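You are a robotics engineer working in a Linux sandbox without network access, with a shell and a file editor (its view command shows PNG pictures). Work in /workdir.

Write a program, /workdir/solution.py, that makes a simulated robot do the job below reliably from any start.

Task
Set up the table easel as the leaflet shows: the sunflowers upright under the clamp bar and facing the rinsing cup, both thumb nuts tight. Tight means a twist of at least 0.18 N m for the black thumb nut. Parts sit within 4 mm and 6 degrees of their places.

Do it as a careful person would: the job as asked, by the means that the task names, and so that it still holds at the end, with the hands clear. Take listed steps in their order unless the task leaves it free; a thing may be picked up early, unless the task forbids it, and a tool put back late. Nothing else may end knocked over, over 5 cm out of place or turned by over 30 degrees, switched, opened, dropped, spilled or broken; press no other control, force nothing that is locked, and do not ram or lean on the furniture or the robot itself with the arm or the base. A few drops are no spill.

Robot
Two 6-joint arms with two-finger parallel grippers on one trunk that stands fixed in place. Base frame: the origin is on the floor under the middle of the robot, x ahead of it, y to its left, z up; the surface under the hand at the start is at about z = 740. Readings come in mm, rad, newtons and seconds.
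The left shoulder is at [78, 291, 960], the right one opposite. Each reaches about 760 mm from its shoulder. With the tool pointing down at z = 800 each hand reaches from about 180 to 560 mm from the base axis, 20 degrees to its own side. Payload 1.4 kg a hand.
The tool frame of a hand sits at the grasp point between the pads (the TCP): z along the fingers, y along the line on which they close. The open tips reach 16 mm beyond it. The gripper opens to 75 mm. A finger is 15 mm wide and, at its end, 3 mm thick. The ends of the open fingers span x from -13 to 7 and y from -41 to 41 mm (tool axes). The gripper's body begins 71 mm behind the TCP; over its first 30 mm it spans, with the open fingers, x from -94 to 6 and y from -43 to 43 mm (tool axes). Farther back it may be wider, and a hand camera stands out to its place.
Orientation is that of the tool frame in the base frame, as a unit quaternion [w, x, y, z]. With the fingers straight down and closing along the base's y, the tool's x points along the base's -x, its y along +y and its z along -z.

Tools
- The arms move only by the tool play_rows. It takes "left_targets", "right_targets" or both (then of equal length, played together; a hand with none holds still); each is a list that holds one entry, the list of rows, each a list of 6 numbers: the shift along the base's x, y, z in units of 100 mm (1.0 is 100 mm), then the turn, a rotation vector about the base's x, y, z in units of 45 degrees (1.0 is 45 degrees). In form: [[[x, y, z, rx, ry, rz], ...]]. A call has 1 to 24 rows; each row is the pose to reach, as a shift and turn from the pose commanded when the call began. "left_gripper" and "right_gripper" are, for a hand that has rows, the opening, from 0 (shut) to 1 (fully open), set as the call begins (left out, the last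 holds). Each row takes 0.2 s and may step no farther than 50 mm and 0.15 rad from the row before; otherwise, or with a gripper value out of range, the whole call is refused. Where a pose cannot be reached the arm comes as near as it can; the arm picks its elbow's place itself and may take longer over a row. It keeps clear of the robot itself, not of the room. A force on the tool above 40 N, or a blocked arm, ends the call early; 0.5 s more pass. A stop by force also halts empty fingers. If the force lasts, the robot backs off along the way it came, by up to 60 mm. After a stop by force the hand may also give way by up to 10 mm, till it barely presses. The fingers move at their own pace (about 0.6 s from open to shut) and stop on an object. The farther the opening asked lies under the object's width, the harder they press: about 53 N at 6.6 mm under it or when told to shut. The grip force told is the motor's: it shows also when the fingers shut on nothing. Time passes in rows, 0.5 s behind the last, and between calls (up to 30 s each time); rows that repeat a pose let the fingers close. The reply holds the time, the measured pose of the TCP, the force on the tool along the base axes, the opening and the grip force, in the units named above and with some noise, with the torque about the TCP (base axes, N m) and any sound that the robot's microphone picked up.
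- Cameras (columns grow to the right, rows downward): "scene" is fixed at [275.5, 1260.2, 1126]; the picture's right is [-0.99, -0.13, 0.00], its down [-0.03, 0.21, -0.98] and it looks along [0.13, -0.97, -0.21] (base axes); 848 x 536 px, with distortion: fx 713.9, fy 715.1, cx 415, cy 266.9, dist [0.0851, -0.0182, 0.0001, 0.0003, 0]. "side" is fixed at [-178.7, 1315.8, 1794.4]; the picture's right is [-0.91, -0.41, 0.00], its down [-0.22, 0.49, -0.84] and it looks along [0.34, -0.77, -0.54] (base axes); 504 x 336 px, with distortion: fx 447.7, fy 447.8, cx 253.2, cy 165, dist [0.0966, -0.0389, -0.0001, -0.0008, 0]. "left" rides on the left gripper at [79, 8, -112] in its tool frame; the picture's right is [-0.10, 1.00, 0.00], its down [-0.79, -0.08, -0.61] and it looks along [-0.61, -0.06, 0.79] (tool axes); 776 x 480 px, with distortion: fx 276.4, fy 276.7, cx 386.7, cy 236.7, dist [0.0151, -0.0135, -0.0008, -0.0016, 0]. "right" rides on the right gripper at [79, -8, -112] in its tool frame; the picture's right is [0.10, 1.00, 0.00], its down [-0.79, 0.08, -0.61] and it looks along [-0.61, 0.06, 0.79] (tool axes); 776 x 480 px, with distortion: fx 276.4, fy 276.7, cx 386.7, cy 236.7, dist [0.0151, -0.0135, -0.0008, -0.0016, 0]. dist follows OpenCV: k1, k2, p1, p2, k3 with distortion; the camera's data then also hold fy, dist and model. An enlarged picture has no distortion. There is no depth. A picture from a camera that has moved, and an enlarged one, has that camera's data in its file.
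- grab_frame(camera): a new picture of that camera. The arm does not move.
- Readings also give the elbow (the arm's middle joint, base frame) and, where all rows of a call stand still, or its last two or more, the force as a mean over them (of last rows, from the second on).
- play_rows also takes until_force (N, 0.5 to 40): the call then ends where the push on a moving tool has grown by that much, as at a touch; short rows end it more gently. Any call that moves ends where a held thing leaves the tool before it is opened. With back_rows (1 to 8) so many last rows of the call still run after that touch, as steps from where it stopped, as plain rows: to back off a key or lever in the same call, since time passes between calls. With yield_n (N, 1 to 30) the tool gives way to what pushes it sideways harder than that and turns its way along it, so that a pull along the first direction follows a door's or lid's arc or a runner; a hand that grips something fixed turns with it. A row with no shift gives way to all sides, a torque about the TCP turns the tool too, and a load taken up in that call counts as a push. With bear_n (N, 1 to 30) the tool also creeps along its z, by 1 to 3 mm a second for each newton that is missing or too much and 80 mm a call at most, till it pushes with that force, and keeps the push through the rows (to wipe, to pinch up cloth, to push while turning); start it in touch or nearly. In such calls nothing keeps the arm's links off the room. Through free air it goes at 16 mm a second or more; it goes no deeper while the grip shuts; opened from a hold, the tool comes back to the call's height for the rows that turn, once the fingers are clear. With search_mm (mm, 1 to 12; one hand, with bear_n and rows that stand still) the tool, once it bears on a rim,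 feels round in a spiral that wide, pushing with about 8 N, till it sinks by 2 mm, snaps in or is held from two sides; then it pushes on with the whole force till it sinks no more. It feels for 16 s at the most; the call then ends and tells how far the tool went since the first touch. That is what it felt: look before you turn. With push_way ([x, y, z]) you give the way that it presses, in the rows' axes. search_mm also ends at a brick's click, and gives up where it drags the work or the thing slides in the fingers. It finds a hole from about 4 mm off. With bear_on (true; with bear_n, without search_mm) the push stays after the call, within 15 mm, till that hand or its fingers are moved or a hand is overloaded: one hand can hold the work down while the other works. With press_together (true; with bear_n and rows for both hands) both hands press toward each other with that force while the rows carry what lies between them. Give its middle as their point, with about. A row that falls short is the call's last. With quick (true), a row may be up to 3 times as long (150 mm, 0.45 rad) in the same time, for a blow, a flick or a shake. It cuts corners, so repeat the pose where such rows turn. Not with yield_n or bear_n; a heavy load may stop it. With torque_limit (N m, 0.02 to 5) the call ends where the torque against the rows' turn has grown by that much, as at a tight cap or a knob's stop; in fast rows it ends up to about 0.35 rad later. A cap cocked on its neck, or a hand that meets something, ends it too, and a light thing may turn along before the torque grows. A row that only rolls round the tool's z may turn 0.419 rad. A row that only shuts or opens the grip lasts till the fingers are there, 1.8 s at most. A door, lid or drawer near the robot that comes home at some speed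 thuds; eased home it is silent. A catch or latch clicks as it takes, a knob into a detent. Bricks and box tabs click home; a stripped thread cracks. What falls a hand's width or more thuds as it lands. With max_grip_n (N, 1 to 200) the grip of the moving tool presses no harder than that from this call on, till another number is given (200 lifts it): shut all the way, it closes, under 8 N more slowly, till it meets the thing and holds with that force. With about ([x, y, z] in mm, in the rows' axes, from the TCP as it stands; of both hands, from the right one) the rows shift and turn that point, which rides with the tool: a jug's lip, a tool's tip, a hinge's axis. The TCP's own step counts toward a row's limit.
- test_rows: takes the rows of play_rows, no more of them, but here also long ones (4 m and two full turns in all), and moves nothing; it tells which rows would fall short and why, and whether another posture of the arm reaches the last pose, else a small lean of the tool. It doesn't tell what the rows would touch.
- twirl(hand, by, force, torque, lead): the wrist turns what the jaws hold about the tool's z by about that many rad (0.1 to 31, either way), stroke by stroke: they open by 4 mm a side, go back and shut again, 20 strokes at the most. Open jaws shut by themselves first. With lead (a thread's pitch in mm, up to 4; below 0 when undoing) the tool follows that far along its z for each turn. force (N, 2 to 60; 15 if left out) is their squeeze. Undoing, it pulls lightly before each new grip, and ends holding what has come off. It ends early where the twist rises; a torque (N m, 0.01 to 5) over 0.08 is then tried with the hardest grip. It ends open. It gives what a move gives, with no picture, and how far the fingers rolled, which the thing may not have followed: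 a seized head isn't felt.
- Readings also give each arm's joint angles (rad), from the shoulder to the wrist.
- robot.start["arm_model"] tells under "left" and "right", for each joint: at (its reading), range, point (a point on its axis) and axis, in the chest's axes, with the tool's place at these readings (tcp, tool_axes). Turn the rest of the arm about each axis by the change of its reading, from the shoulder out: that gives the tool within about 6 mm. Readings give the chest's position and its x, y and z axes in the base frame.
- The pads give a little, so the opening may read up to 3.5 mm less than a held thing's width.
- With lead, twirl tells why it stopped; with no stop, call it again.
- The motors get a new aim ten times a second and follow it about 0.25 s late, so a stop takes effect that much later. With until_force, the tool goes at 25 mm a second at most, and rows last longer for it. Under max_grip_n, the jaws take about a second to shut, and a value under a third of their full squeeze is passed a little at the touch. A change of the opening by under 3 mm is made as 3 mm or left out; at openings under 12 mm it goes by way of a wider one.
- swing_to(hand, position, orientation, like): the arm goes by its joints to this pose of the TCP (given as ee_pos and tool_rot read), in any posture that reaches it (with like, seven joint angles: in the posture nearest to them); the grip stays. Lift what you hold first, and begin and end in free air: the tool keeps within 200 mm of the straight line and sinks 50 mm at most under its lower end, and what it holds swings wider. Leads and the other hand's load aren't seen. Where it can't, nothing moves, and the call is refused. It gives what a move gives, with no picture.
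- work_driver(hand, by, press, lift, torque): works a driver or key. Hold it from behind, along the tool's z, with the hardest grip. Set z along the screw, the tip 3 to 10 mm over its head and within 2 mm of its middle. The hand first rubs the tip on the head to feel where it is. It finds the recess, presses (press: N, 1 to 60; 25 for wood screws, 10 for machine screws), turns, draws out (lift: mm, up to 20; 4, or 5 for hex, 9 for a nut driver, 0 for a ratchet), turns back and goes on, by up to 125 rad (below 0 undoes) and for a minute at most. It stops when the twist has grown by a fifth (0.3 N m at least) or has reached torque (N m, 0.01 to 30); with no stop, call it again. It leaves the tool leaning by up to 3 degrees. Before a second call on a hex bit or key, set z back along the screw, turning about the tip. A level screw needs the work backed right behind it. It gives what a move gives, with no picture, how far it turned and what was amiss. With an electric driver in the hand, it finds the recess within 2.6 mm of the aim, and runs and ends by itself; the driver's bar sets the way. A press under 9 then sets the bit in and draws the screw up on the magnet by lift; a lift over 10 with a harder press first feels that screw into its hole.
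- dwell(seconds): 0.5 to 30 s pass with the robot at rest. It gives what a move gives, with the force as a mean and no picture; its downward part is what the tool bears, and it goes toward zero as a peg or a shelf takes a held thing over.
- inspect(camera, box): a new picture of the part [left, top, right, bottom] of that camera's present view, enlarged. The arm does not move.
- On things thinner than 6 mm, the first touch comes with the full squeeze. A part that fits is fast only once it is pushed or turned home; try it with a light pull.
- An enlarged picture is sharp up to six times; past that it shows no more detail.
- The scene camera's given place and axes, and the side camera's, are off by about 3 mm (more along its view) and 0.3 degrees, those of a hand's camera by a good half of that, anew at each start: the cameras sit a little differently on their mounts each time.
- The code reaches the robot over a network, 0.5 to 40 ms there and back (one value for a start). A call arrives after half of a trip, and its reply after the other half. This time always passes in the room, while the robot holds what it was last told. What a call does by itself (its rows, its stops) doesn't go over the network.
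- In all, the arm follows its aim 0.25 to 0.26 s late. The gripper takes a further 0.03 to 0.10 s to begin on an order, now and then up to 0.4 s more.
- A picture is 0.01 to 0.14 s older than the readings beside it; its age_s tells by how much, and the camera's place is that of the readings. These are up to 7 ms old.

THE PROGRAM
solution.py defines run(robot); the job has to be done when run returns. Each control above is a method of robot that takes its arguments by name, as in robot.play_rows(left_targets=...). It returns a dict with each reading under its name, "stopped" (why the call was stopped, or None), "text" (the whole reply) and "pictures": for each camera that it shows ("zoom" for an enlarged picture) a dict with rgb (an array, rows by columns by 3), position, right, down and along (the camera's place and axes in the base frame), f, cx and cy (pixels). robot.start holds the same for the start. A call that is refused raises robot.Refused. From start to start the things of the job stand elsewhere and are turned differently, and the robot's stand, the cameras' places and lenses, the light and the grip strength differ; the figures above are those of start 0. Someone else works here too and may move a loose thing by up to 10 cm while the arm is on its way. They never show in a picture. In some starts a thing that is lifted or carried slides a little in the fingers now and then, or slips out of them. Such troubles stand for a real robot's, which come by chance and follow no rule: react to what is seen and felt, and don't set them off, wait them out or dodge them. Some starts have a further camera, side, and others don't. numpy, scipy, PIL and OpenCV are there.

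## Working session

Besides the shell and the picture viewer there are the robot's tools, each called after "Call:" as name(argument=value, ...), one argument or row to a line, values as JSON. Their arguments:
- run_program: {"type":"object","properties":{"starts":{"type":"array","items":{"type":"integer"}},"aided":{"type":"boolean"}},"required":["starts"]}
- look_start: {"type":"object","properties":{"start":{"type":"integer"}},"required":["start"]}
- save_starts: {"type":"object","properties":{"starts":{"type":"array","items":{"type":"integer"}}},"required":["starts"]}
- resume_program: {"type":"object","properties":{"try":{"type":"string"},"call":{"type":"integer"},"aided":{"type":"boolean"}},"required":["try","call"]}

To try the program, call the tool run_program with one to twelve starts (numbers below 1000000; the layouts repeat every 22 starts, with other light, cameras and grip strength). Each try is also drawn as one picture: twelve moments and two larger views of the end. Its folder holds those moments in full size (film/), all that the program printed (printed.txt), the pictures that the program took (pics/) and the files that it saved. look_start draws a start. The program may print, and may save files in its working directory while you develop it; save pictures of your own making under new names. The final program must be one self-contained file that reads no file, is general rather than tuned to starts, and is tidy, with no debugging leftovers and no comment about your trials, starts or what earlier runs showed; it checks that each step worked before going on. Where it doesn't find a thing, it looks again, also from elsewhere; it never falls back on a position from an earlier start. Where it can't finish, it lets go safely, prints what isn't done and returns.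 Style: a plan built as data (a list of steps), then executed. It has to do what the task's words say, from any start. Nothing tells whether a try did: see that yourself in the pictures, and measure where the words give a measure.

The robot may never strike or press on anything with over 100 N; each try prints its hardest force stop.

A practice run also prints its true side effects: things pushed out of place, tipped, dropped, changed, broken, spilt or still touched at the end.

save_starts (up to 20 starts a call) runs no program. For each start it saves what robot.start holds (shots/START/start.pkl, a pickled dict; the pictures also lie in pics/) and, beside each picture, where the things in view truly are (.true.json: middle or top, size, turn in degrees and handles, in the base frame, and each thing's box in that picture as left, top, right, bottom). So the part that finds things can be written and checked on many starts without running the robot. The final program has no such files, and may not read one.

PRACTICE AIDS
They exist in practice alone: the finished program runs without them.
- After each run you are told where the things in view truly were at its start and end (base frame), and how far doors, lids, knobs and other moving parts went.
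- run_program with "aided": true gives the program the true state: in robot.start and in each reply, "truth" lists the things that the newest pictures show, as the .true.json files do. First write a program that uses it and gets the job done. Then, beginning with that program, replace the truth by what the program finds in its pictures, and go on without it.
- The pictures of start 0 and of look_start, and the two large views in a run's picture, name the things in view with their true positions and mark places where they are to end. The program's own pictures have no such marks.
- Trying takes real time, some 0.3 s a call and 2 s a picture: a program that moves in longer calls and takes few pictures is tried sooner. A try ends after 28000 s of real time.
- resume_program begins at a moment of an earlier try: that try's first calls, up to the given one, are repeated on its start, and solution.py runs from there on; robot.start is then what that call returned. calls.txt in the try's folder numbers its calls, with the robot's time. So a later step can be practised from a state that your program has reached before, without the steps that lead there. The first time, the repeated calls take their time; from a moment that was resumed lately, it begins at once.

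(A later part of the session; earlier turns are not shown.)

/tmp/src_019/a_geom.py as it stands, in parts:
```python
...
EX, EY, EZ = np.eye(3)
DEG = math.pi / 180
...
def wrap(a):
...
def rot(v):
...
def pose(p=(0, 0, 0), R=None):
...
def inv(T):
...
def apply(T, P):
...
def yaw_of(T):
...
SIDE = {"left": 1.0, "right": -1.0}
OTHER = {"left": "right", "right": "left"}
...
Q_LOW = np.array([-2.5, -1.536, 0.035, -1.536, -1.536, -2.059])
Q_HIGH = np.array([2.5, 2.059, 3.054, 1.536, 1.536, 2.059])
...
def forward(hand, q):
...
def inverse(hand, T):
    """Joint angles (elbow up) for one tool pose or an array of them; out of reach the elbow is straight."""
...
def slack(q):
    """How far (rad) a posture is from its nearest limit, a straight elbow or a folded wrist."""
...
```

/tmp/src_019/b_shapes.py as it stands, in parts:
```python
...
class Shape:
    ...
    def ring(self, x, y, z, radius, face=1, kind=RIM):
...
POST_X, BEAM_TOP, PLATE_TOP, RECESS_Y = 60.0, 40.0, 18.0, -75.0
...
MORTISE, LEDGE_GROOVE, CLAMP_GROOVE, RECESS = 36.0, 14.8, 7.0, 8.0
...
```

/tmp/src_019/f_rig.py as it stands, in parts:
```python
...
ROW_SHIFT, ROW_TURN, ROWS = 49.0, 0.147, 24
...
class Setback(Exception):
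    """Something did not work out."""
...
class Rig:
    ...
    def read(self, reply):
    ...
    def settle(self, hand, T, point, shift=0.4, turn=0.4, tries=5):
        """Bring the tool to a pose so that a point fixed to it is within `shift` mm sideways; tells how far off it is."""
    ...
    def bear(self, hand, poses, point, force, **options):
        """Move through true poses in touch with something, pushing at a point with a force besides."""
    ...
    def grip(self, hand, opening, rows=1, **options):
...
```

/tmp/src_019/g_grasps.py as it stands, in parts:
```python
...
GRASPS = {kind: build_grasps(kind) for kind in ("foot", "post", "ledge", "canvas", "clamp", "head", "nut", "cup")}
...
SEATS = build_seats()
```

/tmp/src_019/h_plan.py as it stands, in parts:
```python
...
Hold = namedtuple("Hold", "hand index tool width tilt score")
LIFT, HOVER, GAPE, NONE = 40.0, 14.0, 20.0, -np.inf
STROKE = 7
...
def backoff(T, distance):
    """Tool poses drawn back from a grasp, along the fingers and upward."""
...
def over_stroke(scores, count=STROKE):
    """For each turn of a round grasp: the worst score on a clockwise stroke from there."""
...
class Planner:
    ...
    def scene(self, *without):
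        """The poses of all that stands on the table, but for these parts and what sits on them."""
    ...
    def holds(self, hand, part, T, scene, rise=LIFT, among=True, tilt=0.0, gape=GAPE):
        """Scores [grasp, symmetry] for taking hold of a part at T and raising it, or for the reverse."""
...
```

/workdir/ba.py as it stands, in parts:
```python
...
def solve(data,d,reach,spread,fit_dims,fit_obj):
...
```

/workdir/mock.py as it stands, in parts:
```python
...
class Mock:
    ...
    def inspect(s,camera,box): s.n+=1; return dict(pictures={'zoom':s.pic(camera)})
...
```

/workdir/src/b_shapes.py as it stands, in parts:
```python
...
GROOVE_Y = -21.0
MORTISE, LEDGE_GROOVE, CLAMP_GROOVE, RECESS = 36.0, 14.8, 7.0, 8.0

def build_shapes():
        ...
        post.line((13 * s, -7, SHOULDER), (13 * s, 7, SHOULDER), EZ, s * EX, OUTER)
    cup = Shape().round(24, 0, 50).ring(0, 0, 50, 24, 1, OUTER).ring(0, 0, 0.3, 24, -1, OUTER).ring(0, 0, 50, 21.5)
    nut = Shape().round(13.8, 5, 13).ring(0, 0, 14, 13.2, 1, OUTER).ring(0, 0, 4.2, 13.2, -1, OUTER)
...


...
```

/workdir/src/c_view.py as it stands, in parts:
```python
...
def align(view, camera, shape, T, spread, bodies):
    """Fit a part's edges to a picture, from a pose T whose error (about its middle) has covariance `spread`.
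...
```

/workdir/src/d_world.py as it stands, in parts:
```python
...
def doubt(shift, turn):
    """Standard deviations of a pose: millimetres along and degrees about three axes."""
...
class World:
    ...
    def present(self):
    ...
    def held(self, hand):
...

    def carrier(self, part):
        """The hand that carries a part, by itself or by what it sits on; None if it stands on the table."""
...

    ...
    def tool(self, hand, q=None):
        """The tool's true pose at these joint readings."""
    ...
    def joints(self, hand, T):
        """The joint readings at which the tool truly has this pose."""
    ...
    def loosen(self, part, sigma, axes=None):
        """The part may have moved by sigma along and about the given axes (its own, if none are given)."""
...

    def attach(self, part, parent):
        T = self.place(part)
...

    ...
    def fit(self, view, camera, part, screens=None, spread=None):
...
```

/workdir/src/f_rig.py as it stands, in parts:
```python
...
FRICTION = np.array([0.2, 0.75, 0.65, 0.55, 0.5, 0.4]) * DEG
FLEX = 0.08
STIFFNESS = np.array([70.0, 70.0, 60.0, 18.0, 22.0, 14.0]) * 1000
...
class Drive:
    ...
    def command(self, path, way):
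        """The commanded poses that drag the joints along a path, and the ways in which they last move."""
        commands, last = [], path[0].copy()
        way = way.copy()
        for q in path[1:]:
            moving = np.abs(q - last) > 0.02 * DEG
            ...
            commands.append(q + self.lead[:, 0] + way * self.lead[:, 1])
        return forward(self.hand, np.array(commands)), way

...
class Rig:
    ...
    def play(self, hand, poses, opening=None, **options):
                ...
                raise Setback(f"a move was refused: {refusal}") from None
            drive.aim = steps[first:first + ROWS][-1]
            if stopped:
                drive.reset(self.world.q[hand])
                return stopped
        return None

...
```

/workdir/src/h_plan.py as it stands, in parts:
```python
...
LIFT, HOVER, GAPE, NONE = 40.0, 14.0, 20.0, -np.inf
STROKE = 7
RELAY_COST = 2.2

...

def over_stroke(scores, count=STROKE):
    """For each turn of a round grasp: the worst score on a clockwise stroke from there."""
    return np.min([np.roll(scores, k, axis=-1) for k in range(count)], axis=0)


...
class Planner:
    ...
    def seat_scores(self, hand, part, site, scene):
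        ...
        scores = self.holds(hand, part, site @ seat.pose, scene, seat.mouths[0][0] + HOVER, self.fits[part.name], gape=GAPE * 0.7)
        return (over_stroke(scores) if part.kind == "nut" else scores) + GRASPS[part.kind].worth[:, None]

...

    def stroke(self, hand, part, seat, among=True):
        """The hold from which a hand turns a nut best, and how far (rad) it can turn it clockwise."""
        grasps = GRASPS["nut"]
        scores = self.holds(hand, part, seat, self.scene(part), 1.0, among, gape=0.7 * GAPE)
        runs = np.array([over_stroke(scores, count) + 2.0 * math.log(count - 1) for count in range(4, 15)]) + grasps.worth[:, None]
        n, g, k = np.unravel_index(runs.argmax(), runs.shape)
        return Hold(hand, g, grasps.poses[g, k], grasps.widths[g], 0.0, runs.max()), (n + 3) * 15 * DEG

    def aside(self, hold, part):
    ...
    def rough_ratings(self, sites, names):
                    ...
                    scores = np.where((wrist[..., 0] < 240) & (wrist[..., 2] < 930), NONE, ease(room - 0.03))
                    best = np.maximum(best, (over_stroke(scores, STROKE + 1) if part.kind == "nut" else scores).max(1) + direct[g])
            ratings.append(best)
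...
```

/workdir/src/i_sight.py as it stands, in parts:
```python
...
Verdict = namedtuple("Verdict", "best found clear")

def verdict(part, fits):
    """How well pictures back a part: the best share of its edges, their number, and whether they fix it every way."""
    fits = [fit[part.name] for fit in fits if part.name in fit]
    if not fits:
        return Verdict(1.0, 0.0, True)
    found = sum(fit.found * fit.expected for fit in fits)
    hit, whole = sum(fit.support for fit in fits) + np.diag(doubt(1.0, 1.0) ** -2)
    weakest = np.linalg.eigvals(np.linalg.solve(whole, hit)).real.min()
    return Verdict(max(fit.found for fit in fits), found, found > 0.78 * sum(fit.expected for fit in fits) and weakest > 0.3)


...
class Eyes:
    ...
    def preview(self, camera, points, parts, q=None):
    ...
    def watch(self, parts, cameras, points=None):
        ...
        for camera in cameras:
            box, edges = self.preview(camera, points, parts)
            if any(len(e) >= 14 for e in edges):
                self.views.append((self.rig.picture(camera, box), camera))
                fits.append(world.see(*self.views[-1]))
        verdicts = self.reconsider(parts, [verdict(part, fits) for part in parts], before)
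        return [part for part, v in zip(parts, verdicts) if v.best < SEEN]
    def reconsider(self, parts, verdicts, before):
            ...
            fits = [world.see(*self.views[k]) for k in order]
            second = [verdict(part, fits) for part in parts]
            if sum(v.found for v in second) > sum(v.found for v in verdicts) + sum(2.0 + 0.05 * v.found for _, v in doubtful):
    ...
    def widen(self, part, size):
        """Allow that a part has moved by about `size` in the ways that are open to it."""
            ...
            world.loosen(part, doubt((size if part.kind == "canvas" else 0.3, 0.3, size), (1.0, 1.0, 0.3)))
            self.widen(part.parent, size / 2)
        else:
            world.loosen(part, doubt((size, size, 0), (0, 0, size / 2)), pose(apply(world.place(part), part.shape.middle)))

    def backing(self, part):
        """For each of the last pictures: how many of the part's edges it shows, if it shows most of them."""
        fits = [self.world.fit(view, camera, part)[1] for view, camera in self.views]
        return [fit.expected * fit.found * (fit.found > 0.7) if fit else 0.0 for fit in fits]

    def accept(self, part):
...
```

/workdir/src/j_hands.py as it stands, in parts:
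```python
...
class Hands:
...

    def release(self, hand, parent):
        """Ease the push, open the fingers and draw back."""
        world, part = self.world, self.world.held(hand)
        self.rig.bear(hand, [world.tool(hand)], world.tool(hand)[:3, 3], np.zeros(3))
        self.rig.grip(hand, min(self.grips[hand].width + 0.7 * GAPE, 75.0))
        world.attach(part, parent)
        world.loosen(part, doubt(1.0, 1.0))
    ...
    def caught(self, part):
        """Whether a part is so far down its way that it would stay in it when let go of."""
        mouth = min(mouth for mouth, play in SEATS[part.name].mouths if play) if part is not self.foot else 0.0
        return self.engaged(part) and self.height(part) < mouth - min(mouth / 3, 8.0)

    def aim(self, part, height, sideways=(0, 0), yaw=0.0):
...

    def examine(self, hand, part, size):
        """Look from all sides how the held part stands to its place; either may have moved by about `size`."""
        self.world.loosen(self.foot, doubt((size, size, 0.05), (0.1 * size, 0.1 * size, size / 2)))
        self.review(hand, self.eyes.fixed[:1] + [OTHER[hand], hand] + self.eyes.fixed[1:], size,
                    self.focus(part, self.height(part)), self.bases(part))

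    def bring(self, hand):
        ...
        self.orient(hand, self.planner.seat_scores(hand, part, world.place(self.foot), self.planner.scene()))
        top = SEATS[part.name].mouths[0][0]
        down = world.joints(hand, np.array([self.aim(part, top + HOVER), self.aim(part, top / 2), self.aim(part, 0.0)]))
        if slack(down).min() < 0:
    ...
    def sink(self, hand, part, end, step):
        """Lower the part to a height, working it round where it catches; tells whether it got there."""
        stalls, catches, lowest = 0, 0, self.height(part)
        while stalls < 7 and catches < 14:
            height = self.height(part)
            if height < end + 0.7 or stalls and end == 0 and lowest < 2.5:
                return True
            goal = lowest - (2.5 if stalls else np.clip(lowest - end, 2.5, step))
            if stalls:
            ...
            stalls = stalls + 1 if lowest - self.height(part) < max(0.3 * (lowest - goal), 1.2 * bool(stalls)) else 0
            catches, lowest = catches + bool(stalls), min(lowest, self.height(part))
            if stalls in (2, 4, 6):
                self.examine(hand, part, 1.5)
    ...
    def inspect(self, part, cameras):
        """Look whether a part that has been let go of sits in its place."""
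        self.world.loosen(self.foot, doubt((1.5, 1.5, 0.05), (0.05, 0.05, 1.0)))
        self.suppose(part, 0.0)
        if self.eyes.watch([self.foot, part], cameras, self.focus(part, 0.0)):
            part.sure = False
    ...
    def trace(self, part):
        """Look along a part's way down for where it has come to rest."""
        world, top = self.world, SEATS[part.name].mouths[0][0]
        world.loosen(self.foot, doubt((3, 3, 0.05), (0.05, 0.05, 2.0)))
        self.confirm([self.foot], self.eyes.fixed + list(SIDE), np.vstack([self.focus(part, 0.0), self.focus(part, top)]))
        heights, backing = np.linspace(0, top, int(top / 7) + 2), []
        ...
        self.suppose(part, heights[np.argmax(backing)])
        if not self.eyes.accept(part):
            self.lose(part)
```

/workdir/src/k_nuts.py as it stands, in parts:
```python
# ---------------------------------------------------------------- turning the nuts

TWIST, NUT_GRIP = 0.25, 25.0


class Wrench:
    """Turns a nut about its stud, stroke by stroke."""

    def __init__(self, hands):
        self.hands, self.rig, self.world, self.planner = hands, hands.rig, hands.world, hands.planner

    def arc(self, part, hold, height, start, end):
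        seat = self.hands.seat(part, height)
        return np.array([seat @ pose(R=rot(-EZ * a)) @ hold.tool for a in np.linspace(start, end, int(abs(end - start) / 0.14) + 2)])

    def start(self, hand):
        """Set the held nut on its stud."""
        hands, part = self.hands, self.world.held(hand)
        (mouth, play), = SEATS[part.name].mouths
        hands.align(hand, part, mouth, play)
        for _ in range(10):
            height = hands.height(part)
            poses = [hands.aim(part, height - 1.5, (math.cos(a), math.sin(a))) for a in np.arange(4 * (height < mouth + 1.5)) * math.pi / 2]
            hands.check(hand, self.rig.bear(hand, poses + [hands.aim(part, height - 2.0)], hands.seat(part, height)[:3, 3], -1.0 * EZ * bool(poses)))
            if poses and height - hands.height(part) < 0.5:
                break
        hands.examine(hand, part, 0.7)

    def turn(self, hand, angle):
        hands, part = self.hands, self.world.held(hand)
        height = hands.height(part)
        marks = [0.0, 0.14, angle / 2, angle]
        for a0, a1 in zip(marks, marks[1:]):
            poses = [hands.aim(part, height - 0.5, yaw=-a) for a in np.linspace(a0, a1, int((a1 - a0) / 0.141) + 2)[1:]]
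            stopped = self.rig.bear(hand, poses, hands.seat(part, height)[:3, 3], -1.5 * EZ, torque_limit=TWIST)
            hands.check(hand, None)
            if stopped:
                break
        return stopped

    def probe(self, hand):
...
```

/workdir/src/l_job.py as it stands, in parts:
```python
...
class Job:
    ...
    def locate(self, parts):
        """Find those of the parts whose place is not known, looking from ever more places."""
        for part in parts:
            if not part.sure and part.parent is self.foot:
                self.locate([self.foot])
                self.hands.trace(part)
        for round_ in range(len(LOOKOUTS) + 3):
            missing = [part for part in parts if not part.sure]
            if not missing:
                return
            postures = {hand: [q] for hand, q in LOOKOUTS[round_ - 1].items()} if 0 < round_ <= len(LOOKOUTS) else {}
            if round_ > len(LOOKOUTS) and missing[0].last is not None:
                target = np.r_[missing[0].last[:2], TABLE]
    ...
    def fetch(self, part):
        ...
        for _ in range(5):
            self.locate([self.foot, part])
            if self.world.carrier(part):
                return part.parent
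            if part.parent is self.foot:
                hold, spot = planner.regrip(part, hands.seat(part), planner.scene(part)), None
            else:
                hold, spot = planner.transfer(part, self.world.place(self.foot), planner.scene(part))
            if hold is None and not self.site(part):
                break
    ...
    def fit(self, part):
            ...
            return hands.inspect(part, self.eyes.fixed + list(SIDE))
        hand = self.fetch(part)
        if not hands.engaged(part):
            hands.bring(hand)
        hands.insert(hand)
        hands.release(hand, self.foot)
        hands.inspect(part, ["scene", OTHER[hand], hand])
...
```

View /workdir/v.png

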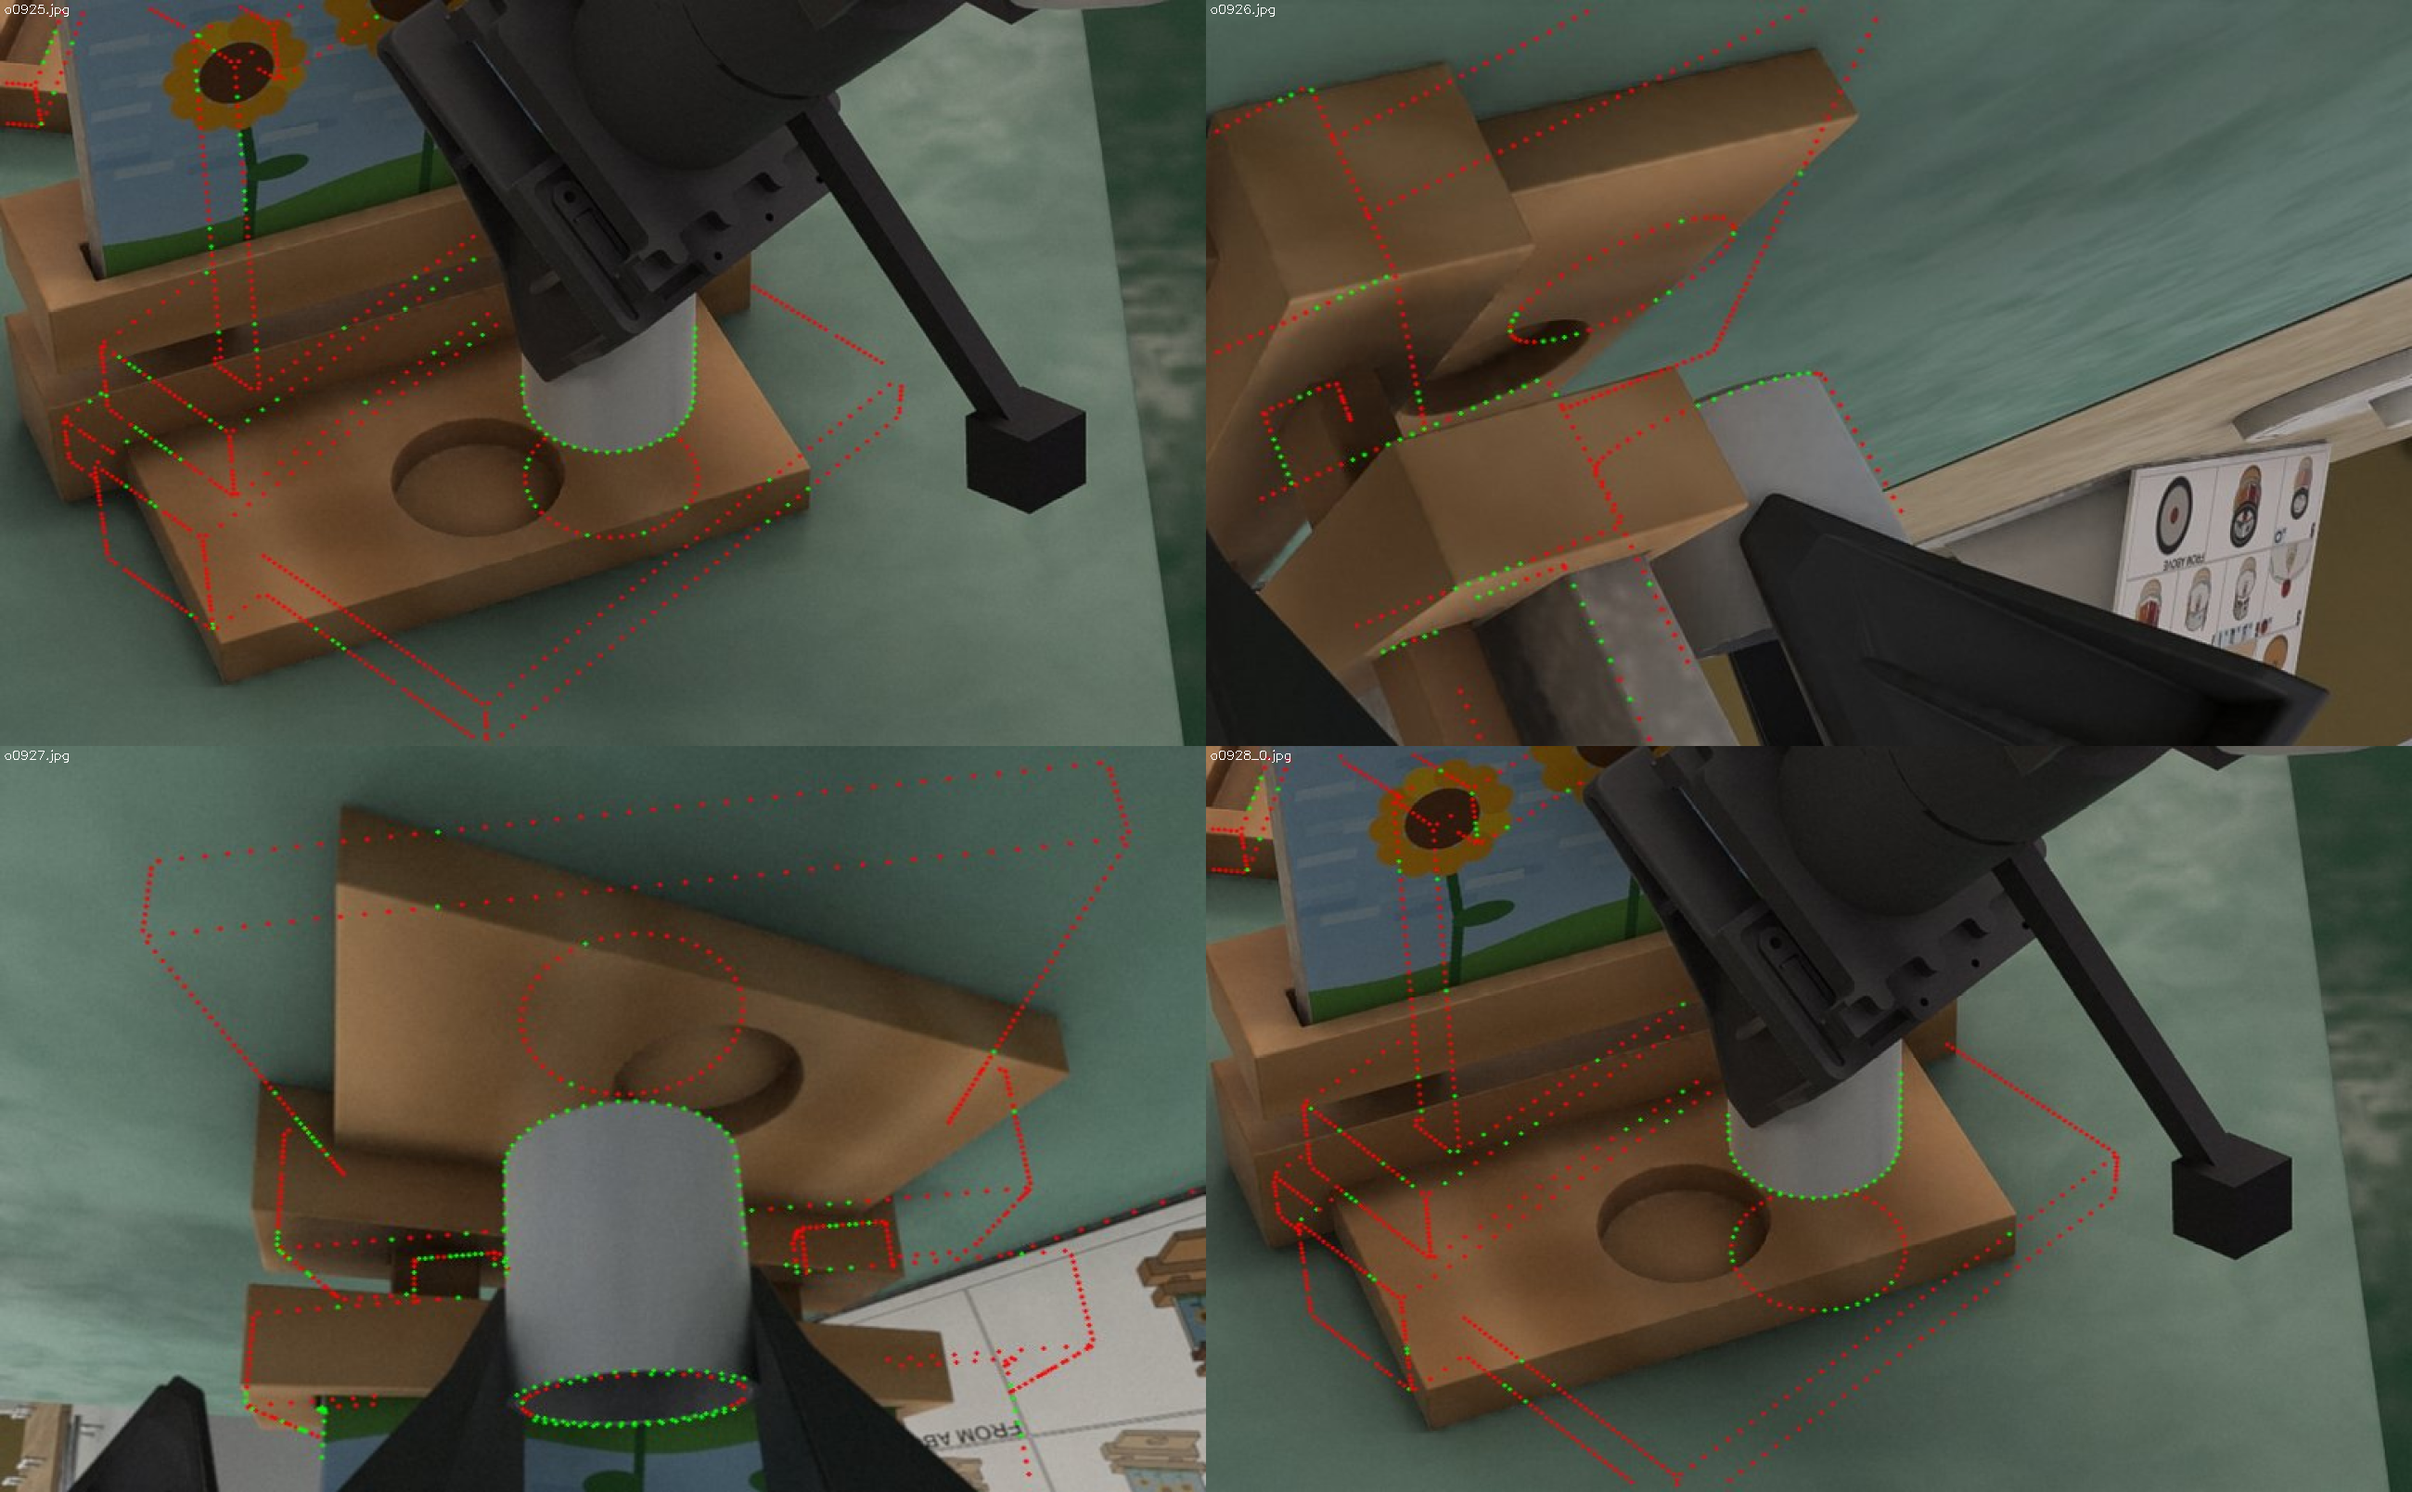

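```bash
cd /workdir && grep -E "STROKE|PROBE|see .* (scene|left) |bear [0-9] [25]N" runs/020_start4/log.txt | tail -112 | head -72 | cut -c1-150 | grep -v PROBE | head -50
```

```text
     bear 7 2N h 1.4 d [-0.3   0.69] r [   0.48    0.95 -104.26] F [-3.1 -4.3  0.3] M [0.01 0.12 0.12]
     see 838 left post1:1.00 post2:0.94 clamp:0.95 head:0.97 leaflet:0.89 canvas:0.90 nut2:1.00
   STROKE 16 105 h 1.2 easel turned -0.3 (np.float64(0.4159381659402514), 0.4110811164024319) stopped None
     bear 1 2N h 1.5 d [-0.33  0.12] r [-0.13  0.18 -7.72] F [ 3.8 -1.8  3.5] M [-0.01  0.2   0.05]
     bear 6 2N h 1.7 d [-0.74  0.8 ] r [  0.07   0.41 -52.43] F [ 3.5 -0.2  1.7] M [0.02 0.18 0.01]
     bear 7 2N h 0.9 d [-1.04  0.05] r [   0.37    0.33 -104.79] F [-4.6 -5.1  1.3] M [0.1 0.  0.1]
     see 846 left post1:0.88 post2:1.00 clamp:0.95 head:0.97 leaflet:0.51 canvas:0.90 nut2:1.00
   STROKE 17 105 h 1.3 easel turned 0.0 (np.float64(0.47720542069699123), 0.25044821663465056) stopped None
     bear 1 2N h 2.0 d [-1.14  1.28] r [-0.36  0.28 -7.54] F [ 6.5 -2.9  4. ] M [0.07 0.09 0.06]
     bear 6 2N h 2.2 d [-0.79  0.33] r [  0.34   0.17 -51.7 ] F [ 3.8 -1.4  3.7] M [-0.08  0.14  0.13]
     bear 7 2N h 1.2 d [-0.09  1.24] r [   0.38    0.14 -104.82] F [-3.2 -3.1 -0.2] M [-0.09 -0.05  0.1 ]
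     see 854 left post1:0.94 post2:0.94 clamp:0.92 head:0.98 leaflet:0.58 canvas:0.93 nut2:1.00
   STROKE 18 105 h 1.0 easel turned 0.1 (np.float64(0.40807038217134256), 0.3719233156836885) stopped None
     bear 1 2N h 1.6 d [-0.98 -0.56] r [-0.33  0.58 -7.43] F [ 4.7 -2.   2.9] M [-0.02  0.07  0.08]
     bear 6 2N h 1.5 d [-1.14 -0.09] r [  0.18   0.47 -52.05] F [-0.2 -1.7  1.1] M [-0.13  0.17  0.14]
     bear 7 2N h 1.1 d [-0.21  0.94] r [   0.18    0.32 -104.51] F [-3.6 -2.9 -0.6] M [-0.09  0.05  0.09]
     see 861 left post1:0.88 post2:0.94 clamp:0.95 head:0.97 canvas:0.90 nut2:1.00
   STROKE 19 105 h 0.7 easel turned -0.0 (np.float64(0.42416850139540385), 0.29184166997282035) stopped None
     bear 1 2N h 1.2 d [-0.83  0.52] r [-0.38  0.49 -7.44] F [ 4.4 -2.2  2.9] M [-0.01  0.06  0.12]
     bear 6 2N h 1.4 d [-0.69  0.5 ] r [  0.22   0.56 -51.92] F [ 4.6 -1.1  2.6] M [-0.06  0.14  0.16]
     bear 7 2N h 0.2 d [-0.55 -0.05] r [   0.28   -0.26 -104.15] F [-0.4 -2.   0.1] M [ 0.04 -0.08  0.21]
     see 868 left post1:0.88 post2:0.93 clamp:0.93 head:0.98 canvas:0.90 nut2:1.00
   STROKE 20 105 h 0.4 easel turned -0.0 (np.float64(0.40814789401026214), 0.4414467905077893) stopped None
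     bear 1 2N h 0.8 d [-0.86 -0.15] r [-0.26  0.81 -7.03] F [ 7.5 -3.9  3.7] M [0.05 0.16 0.31]
     bear 6 2N h 1.1 d [-3.77 -6.24] r [ -0.35  -0.2  -49.47] F [ 5.  -0.1  3.1] M [-0.06  0.17  0.43]
     bear 7 2N h 0.4 d [-1.49  0.42] r [   0.31    0.2  -104.27] F [-4.7 -4.6 -0.1] M [ 0.03 -0.03  0.27]
     see 876 left post1:0.50 post2:0.88 clamp:0.22 head:0.49 leaflet:0.62 canvas:0.09 nut2:0.80
   STROKE 21 105 h 0.9 easel turned -0.8 (np.float64(0.26560244208063755), 0.6250189898080973) stopped None
     bear 1 2N h 1.4 d [-0.11 -4.46] r [-1.12  0.6  -2.39] F [-2.   2.  -0.2] M [-0.03  0.01 -0.06]
     see 881 scene block:0.12 clamp:0.27 head:0.23 canvas:0.57 nut1:0.24 nut2:0.90
     see 882 left post1:0.12 post2:0.73 clamp:0.35 head:0.49 leaflet:0.83 canvas:0.04 nut1:0.00
     see 882 left post1:0.18 post2:0.79 clamp:0.30 head:0.47 leaflet:0.83 canvas:0.07 nut1:0.16
     see 882 scene post1:0.00 block:0.11 clamp:0.24 head:0.21 canvas:0.64 nut1:0.17 nut2:0.91
   STROKE 22 105 h -0.3 easel turned 0.5 (np.float64(2.2628285638371066), 1.3556538691769737) stopped stopped in row 1 (right hand): the torque grew b
     bear 1 5N h 0.1 d [-1.58 -2.53] r [-0.05  0.91 -1.07] F [ 3.1 -4.   6.6] M [-0.08  0.11  0.34]
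     bear 1 5N h 0.2 d [-1.8  -3.56] r [ 0.09  1.05 -3.35] F [ 4.8 -4.1  6.9] M [-0.01  0.16  0.39]
     bear 1 5N h -0.8 d [-2.31 -3.78] r [-0.87  1.12 -5.55] F [ 1.  -4.2 10.3] M [0.   0.   0.29]
     bear 1 5N h -0.2 d [-2.21 -3.45] r [-0.12  1.06 -8.22] F [ 6.7 -3.   6.5] M [0.06 0.22 0.35]
     bear 1 5N h -1.1 d [-2.88 -2.84] r [ -1.22   0.97 -10.54] F [ 1.  -3.7  9.3] M [ 0.03 -0.07  0.24]
     bear 1 5N h -0.6 d [-3.11 -3.62] r [ -0.44   0.97 -12.58] F [ 3.  -2.9  5.3] M [0.15 0.03 0.23]
     bear 1 5N h -0.3 d [-3.09 -3.33] r [ -0.27   1.15 -15.63] F [ 4.3 -1.6  6.6] M [0.02 0.15 0.32]
     bear 1 5N h -1.5 d [-3.54 -2.59] r [ -0.44   1.01 -17.96] F [-2.3 -2.7  8.2] M [0.01 0.04 0.21]
     bear 1 5N h -1.2 d [-3.75 -1.76] r [ -0.52   0.71 -20.45] F [ 1.2 -2.5  7.6] M [ 0.   -0.03  0.18]
     bear 1 5N h -0.5 d [-4.15 -2.13] r [ -0.    1.1 -22.7] F [ 3.8 -1.4  6.6] M [0.   0.08 0.23]
     bear 1 5N h -1.1 d [-4.19 -1.97] r [ -0.38   1.06 -25.26] F [ 0.9 -2.4  9.1] M [0.02 0.05 0.21]
     bear 1 5N h -1.4 d [-4.31 -1.76] r [ -0.17   1.03 -27.43] F [-2.4 -2.6  6.1] M [ 0.04 -0.01  0.31]
     bear 1 5N h -1.2 d [-4.98 -1.71] r [  0.08   0.8  -29.75] F [ 2.6 -2.8  9.6] M [-0.02  0.13  0.47]
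     bear 1 5N h -1.2 d [-5.3  -1.38] r [  0.23   1.02 -31.77] F [ 1.7 -2.4  7.7] M [-0.05  0.12  0.45]
     bear 1 5N h -1.0 d [-5.81 -1.42] r [  0.08   0.91 -34.67] F [ 3.5 -2.4  9. ] M [0.12 0.18 0.54]
     bear 1 5N h -1.2 d [-5.87 -1.05] r [  0.39   0.95 -36.96] F [ 1.5 -2.4  8. ] M [0.03 0.14 0.4 ]
```

```bash
cd /workdir && cp -r src /tmp/src_020 && python3 - <<'EOF'
import re
def sub(path, old, new, count=1):
    s=open(path).read()
    assert s.count(old)>=1, (path, old)
    assert count!=1 or s.count(old)==1, (path, old, s.count(old))
    open(path,'w').write(s.replace(old,new))
open('/workdir/ed.py','w').write('''def sub(path, old, new, count=1):
    path='/workdir/src/'+path+'.py' if '/' not in path else path
    s=open(path).read()
    assert s.count(old)>=1, (path, old)
    assert count!=1 or s.count(old)==1, (path, old, s.count(old))
    open(path,'w').write(s.replace(old,new))
''')
EOF
python3 - <<'EOF'
import sys; sys.path.insert(0,'/workdir')
from ed import sub
sub('b_shapes','MORTISE, LEDGE_GROOVE, CLAMP_GROOVE, RECESS = 36.0, 14.8, 7.0, 8.0','MORTISE, LEDGE_GROOVE, CLAMP_GROOVE, RECESS = 36.0, 14.8, 7.0, 12.0')
sub('b_shapes','.ring(0, 0, 50, 21.5)','.ring(0, 0, 50, 22.4)')
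# world
sub('d_world','''    def attach(self, part, parent):''','''    def sway(self, degrees):
        """Each post may have leaned by so much in its mortise, taking along all that is on it."""
        A = np.zeros((len(self.x), 2, 2))
        for part in self.present():
            if part.parent is self.parts["foot"] and part.kind != "cup":
                x, _, z = apply(part.local, part.shape.middle) - (BEAM_TOP - MORTISE / 2) * EZ
                bar = part.kind not in ("post", "nut")
                for k, side in enumerate(np.array([-0.5, 0.5]) / POST_X):
                    share = 0.5 + side * x
                    moves = np.array([[-z * share * EY, share * EX - bar * side * z * EZ], [z * share * EX, (not bar) * share * EY]])
                    A[part.at, k] = (moves @ part.local[:3, :3]).reshape(2, 6).T
        A = A.reshape(-1, 4) * degrees * DEG
        self.P += A @ A.T

    def attach(self, part, parent):''')
sub('d_world','''    def carrier(self, part):''','''    def assembly(self, part):
        """A part and the rigid parts that are fitted to it."""
        return [part] + [p for p in self.present() if p.parent is part and p.fitted and p.kind != "canvas"]

    def carrier(self, part):''')
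# sight
sub('i_sight','''def verdict(part, fits):
    """How well pictures back a part: the best share of its edges, their number, and whether they fix it every way."""
    fits = [fit[part.name] for fit in fits if part.name in fit]
    if not fits:
        return Verdict(1.0, 0.0, True)
    found = sum(fit.found * fit.expected for fit in fits)
    hit, whole = sum(fit.support for fit in fits) + np.diag(doubt(1.0, 1.0) ** -2)
    weakest = np.linalg.eigvals(np.linalg.solve(whole, hit)).real.min()
    return Verdict(max(fit.found for fit in fits), found, found > 0.78 * sum(fit.expected for fit in fits) and weakest > 0.3)
''','''def tally(fits):
    """The numbers of edges that were found and that were expected."""
    return sum(fit.found * fit.expected for fit in fits), sum(fit.expected for fit in fits)


def verdict(parts, results):
    """How well pictures back some parts: the best share of their edges, their number, and whether they fix them every way."""
    pictures = [[result[part.name] for part in parts if part.name in result] for result in results]
    fits = [fit for some in pictures for fit in some]
    if not fits:
        return Verdict(1.0, 0.0, True)
    found, expected = tally(fits)
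    hit, whole = sum(fit.support for fit in fits) + np.diag(doubt(1.0, 1.0) ** -2)
    weakest = np.linalg.eigvals(np.linalg.solve(whole, hit)).real.min()
    return Verdict(max(np.divide(*tally(some)) for some in pictures if some), found, found > 0.78 * expected and weakest > 0.3)
''')
sub('i_sight','''            box, edges = self.preview(camera, points, parts)
            if any(len(e) >= 14 for e in edges):''','''            box, edges = self.preview(camera, points, [p for part in parts for p in world.assembly(part)])
            if any(len(e) >= 14 for e in edges):''')
sub('i_sight','[verdict(part, fits) for part in parts], before)','[verdict(world.assembly(part), fits) for part in parts], before)')
sub('i_sight','second = [verdict(part, fits) for part in parts]','second = [verdict(world.assembly(part), fits) for part in parts]')
sub('i_sight','''            self.widen(part.parent, size / 2)
        else:
''','''            self.widen(part.parent, size / 2)
        else:
            world.sway(size / 8 * (part.kind == "foot"))
''')
sub('i_sight','''        fits = [self.world.fit(view, camera, part)[1] for view, camera in self.views]
        return [fit.expected * fit.found * (fit.found > 0.7) if fit else 0.0 for fit in fits]
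''','''        pictures = [[self.world.fit(view, camera, p)[1] for p in self.world.assembly(part)] for view, camera in self.views]
        return [tally([fit for fit in fits if fit and fit.found > 0.7])[0] for fits in pictures]
''')
# rig
sub('f_rig','''        commands, last = [], path[0].copy()
        way = way.copy()
''','''        if slack(path).min() < min(slack(path[0]), 0.0) - 0.02:
            raise Setback(f"the {self.hand} arm cannot reach so far")
        commands, last = [], path[0].copy()
        way = way.copy()
''')
sub('f_rig','return forward(self.hand, np.array(commands)), way','return forward(self.hand, np.clip(commands, Q_LOW + 0.002, Q_HIGH - 0.002)), way')
sub('f_rig','''            drive.aim = steps[first:first + ROWS][-1]
            if stopped:
''','''            drive.aim = steps[first:first + ROWS][-1]
            if not stopped and np.abs(inverse(hand, drive.aim) - self.world.q[hand]).max() > ASTRAY:
                stopped = "it fell short of its aim"
            if stopped:
''')
sub('f_rig','FLEX = 0.08','FLEX, ASTRAY = 0.08, 9.0 * DEG')
# hands
sub('j_hands','''        mouth = min(mouth for mouth, play in SEATS[part.name].mouths if play) if part is not self.foot else 0.0
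        return self.engaged(part) and self.height(part) < mouth - min(mouth / 3, 8.0)
''','''        if not self.engaged(part):
            return False
        mouth = min(mouth for mouth, play in SEATS[part.name].mouths if play)
        return self.height(part) < mouth - (0.7 if part.kind == "nut" else min(mouth / 3, 8.0))
''')
sub('j_hands','''        self.world.loosen(self.foot, doubt((size, size, 0.05), (0.1 * size, 0.1 * size, size / 2)))
        self.review(hand, self.eyes.fixed[:1] + [OTHER[hand], hand] + self.eyes.fixed[1:], size,
                    self.focus(part, self.height(part)), self.bases(part))
''','''        self.disturb(size)
        self.review(hand, self.eyes.fixed[:1] + [OTHER[hand], hand] + self.eyes.fixed[1:], size,
                    self.focus(part, self.height(part)), [self.foot])
''')
sub('j_hands','''    def examine(self, hand, part, size):''','''    def disturb(self, size):
        """Allow that the easel has been pushed about by so many millimetres."""
        self.world.loosen(self.foot, doubt((size, size, 0.05), (0.05 * size, 0.05 * size, size / 2)))
        self.world.sway(0.15 * min(size, 2.0))

    def examine(self, hand, part, size):''')
sub('j_hands','''        stalls, catches, lowest = 0, 0, self.height(part)
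        while stalls < 7 and catches < 14:
            height = self.height(part)
            if height < end + 0.7 or stalls and end == 0 and lowest < 2.5:
                return True
''','''        stalls, lowest = 0, self.height(part)
        for _ in range(20 + int(lowest - end) // 3):
            height = self.height(part)
            if height < end + 0.7 or stalls and end == 0 and lowest < 2.5:
                return True
            if stalls == 7:
                break
''')
sub('j_hands','''            catches, lowest = catches + bool(stalls), min(lowest, self.height(part))
''','''            lowest = min(lowest, self.height(part))
''')
sub('j_hands','''        self.world.loosen(self.foot, doubt((1.5, 1.5, 0.05), (0.05, 0.05, 1.0)))
        self.suppose(part, 0.0)
''','''        self.disturb(1.5)
        self.suppose(part, 0.0)
''')
sub('j_hands','''        world.loosen(self.foot, doubt((3, 3, 0.05), (0.05, 0.05, 2.0)))
        self.confirm''','''        self.disturb(3.0)
        self.confirm''')
sub('j_hands','''        if not self.eyes.accept(part):
            self.lose(part)''','''        part.sure = self.eyes.accept(part)''')
sub('j_hands','''        world, top = self.world, SEATS[part.name].mouths[0][0]
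        self.disturb(3.0)''','''        top = SEATS[part.name].mouths[0][0]
        self.disturb(3.0)''')
sub('j_hands','''        """Ease the push, open the fingers and draw back."""
        world, part = self.world, self.world.held(hand)
        self.rig.bear(hand, [world.tool(hand)], world.tool(hand)[:3, 3], np.zeros(3))
        self.rig.grip(hand, min(self.grips[hand].width + 0.7 * GAPE, 75.0))
''','''        """Let go of the held part and draw back."""
        world, part = self.world, self.world.held(hand)
        self.open(hand, self.grips[hand].width)
''')
sub('j_hands','''    def release(self, hand, parent):''','''    def open(self, hand, width):
        """Ease the push and open the fingers a little wider than the thing between them."""
        T = self.world.tool(hand)
        self.rig.bear(hand, [T], T[:3, 3], np.zeros(3))
        self.rig.grip(hand, min(width + 0.7 * GAPE, 75.0))

    def release(self, hand, parent):''')
sub('h_plan','STROKE = 7\n','NOTCH, FIRST_STROKE, GOOD_STROKE = 15 * DEG, 4, 7\n')
sub('h_plan','''def over_stroke(scores, count=STROKE):
    """For each turn of a round grasp: the worst score on a clockwise stroke from there."""
    return np.min([np.roll(scores, k, axis=-1) for k in range(count)], axis=0)''','''def over_stroke(scores, notches):
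    """For each turn of a round grasp: the worst score on a clockwise stroke of so many notches from there."""
    return np.min([np.roll(scores, k, axis=-1) for k in range(notches + 1)], axis=0)''')
sub('h_plan','(over_stroke(scores) if part.kind','(over_stroke(scores, FIRST_STROKE) if part.kind')
sub('h_plan','over_stroke(scores, STROKE + 1)','over_stroke(scores, GOOD_STROKE)')
sub('h_plan','''    def stroke(self, hand, part, seat, among=True):
        """The hold from which a hand turns a nut best, and how far (rad) it can turn it clockwise."""
        grasps = GRASPS["nut"]
        scores = self.holds(hand, part, seat, self.scene(part), 1.0, among, gape=0.7 * GAPE)
        runs = np.array([over_stroke(scores, count) + 2.0 * math.log(count - 1) for count in range(4, 15)]) + grasps.worth[:, None]
        n, g, k = np.unravel_index(runs.argmax(), runs.shape)
        return Hold(hand, g, grasps.poses[g, k], grasps.widths[g], 0.0, runs.max()), (n + 3) * 15 * DEG
''','''    def stroke(self, part, seat):
        """The hold from which a nut is turned best, and how far (rad) it can be turned clockwise from there."""
        grasps, lengths = GRASPS["nut"], range(2, 14)
        scores = np.array([self.holds(hand, part, seat, self.scene(part), 1.0, gape=0.7 * GAPE) for hand in SIDE])
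        runs = np.array([over_stroke(scores, notches) + 2.0 * math.log(notches) for notches in lengths]) + grasps.worth[:, None]
        if runs.max() == NONE:
            raise Setback("neither hand can turn the nut")
        n, h, g, k = np.unravel_index(runs.argmax(), runs.shape)
        return Hold(list(SIDE)[h], g, grasps.poses[g, k], grasps.widths[g], 0.0, runs.max()), lengths[n] * NOTCH
''')
sub('l_job','''        hand = self.fetch(part)
        if not self.hands.engaged(part):
            self.hands.bring(hand)
        self.wrench.tighten(hand)
''','''        self.locate([self.foot, part])
        if part.parent is not self.foot:
            hand = self.fetch(part)
            if not self.hands.engaged(part):
                self.hands.bring(hand)
            self.wrench.start(hand)
        self.wrench.tighten(part)
''')
sub('l_job','''        for part in parts:
            if not part.sure and part.parent is self.foot:
                self.locate([self.foot])
                self.hands.trace(part)
        for round_ in range(len(LOOKOUTS) + 3):
            missing = [part for part in parts if not part.sure]
''','''        for round_ in range(len(LOOKOUTS) + 3):
            for part in parts:
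                if not part.sure and part.parent is self.foot and self.foot.sure:
                    self.hands.trace(part)
            missing = [part for part in parts if not part.sure]
''')
open('/workdir/src/k_nuts.py','w').write('''# ---------------------------------------------------------------- turning the nuts

THREAD, LEAD = 6.2, 1.0
TWIST, DRAG = 0.3, 0.15
Effort = namedtuple("Effort", "grip press")
SPIN, DRAW = Effort(20.0, 2.0), Effort(200.0, 7.0)


class Wrench:
    """Turns a nut about its stud, stroke by stroke."""

    def __init__(self, hands):
        self.hands, self.rig, self.world, self.planner = hands, hands.rig, hands.world, hands.planner

    @staticmethod
    def arc(seat, tool, start, end):
        """The poses of a tool that goes clockwise round a nut's seat from one angle to another."""
        return np.array([seat @ pose(R=rot(-EZ * a)) @ tool for a in np.linspace(start, end, int(abs(end - start) / 0.135) + 2)])

    def turn(self, hand, seat, tool, start, end, press, **options):
        """Turn the gripped nut while pressing on it; tells why the arm stopped, if it did."""
        return self.rig.bear(hand, self.arc(seat, tool, start, end)[1:], seat[:3, 3], -press * EZ, **options)

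    def start(self, hand):
        """Work the held nut onto the tip of its stud, give it a first turn and let go."""
        hands, part = self.hands, self.world.held(hand)
        (mouth, play), = SEATS[part.name].mouths
        if not hands.caught(part):
            hands.align(hand, part, mouth, play)
        for _ in range(4):
            if not hands.caught(part):
                hands.sink(hand, part, THREAD + 0.7, 2.5)
                hands.examine(hand, part, 1.0)
        if hands.caught(part):
            seat = hands.seat(part, hands.height(part) - 0.5)
            hands.check(hand, self.turn(hand, seat, inv(part.local), 0.0, FIRST_STROKE * NOTCH, SPIN.press))
            hands.examine(hand, part, 1.0)
        if not hands.caught(part):
            raise Setback("the nut does not go on its stud")
        hands.release(hand, hands.foot)
        hands.suppose(part, THREAD - LEAD * FIRST_STROKE * NOTCH / (2 * math.pi))

    def tighten(self, part):
        """Spin a nut down its thread, draw it tight and look that it sits on the bar."""
        hands, height = self.hands, np.clip(self.hands.height(part), 0.0, THREAD)
        hold, stroke = self.planner.stroke(part, hands.seat(part, height / 2))
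        hand, twists, stiff = hold.hand, [DRAG] * 3, False
        self.approach(part, hold, height, stroke)
        for _ in range(int((height + 3.0) / LEAD * 2 * math.pi / stroke)):
            near = stiff or height < 0.45 + LEAD * stroke / (2 * math.pi)
            seat = self.take(part, hold, max(height, 0.0), (DRAW if near else SPIN).grip)
            if near:
                tight = self.draw(hand, seat, hold.tool, stroke, twists)
            else:
                tight, stiff = False, self.turn(hand, seat, hold.tool, 0.0, stroke, SPIN.press, torque_limit=TWIST)
            hands.open(hand, hold.width)
            angle = np.clip(wrap(-yaw_of(inv(seat) @ self.world.tool(hand) @ inv(hold.tool)) - stroke / 2) + stroke / 2, 0.0, stroke)
            height -= LEAD * angle / (2 * math.pi)
            if tight:
                hands.withdraw(hand)
                return hands.inspect(part, [hand, OTHER[hand]] + hands.eyes.fixed)
            hands.slide(hand, *self.arc(seat, hold.tool, angle, 0.0)[1:], pace=1.0)
            hands.suppose(part, max(height, 0.0))
            hands.disturb(2.0 if near or stiff else 0.6)
            hands.confirm([hands.foot], [hand] + ["scene", OTHER[hand]] * bool(near or stiff), hands.focus(part, 0.0))
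        raise Setback("the nut does not get tight")

    def approach(self, part, hold, height, stroke):
        hands, world, hand = self.hands, self.world, hold.hand
        arc = world.joints(hand, self.arc(hands.seat(part, height), hold.tool, 0.0, stroke))
        hands.travel(hand, world.joints(hand, backoff(hands.seat(part, height) @ hold.tool, 55.0)), hold.width + 0.7 * GAPE, arc)
        hands.disturb(2.0)
        hands.confirm([hands.foot], [hand, "scene"], hands.focus(part, 0.0))
        hands.slide(hand, backoff(hands.seat(part, height) @ hold.tool, 15.0), pace=0.4)
        hands.confirm([hands.foot], [hand], hands.focus(part, 0.0))
        hands.slide(hand, hands.seat(part, height) @ hold.tool, pace=0.3)

    def take(self, part, hold, height, force):
        """Shut the fingers on a nut that is on its stud; returns the nut's seat at that height."""
        seat = self.hands.seat(part, height)
        self.rig.settle(hold.hand, seat @ hold.tool, seat[:3, 3], 1.4, 1.5, 2)
        if not self.hands.squeeze(hold.hand, hold.width, force):
            self.rig.grip(hold.hand, hold.width + GAPE)
            part.sure = False
            raise Setback("the fingers did not get hold of the nut")
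        return seat

    def draw(self, hand, seat, tool, stroke, twists):
        """Turn in small steps; tells whether the twist, less the arm's own drag, came up to TWIST."""
        angle, recent = 0.0, [0.0, 0.0]
        while angle < stroke and min(recent[-2:]) < TWIST:
            step = min((2.0 if recent[-1] > 0.1 else 6.0) * DEG, stroke - angle + 1e-6)
            self.hands.check(hand, self.turn(hand, seat, tool, angle, angle + step, DRAW.press))
            reply, lever = self.rig.reply, self.world.tool(hand)[:3, 3] - seat[:3, 3]
            twist = reply[hand + "_ft_torque"][2] + np.cross(lever / 1000, reply[hand + "_contact_force"])[2]
            recent.append(twist - np.median(twists))
            twists += [twist] * (recent[-1] < 0.1)
            angle += step
        return min(recent[-2:]) >= TWIST
''')
EOF
sed -i 's/twists += \[twist\] \* (recent\[-1\] < 0.1)/twists += [twist] * int(recent[-1] < 0.1)/' src/k_nuts.py
grep -n "bases(" src/*.py
```

```text
src/j_hands.py:256:    def bases(self, part):
src/j_hands.py:285:        for q in self.eyes.best_viewpoints(hand, points, part, self.bases(part), keep_clear):
```

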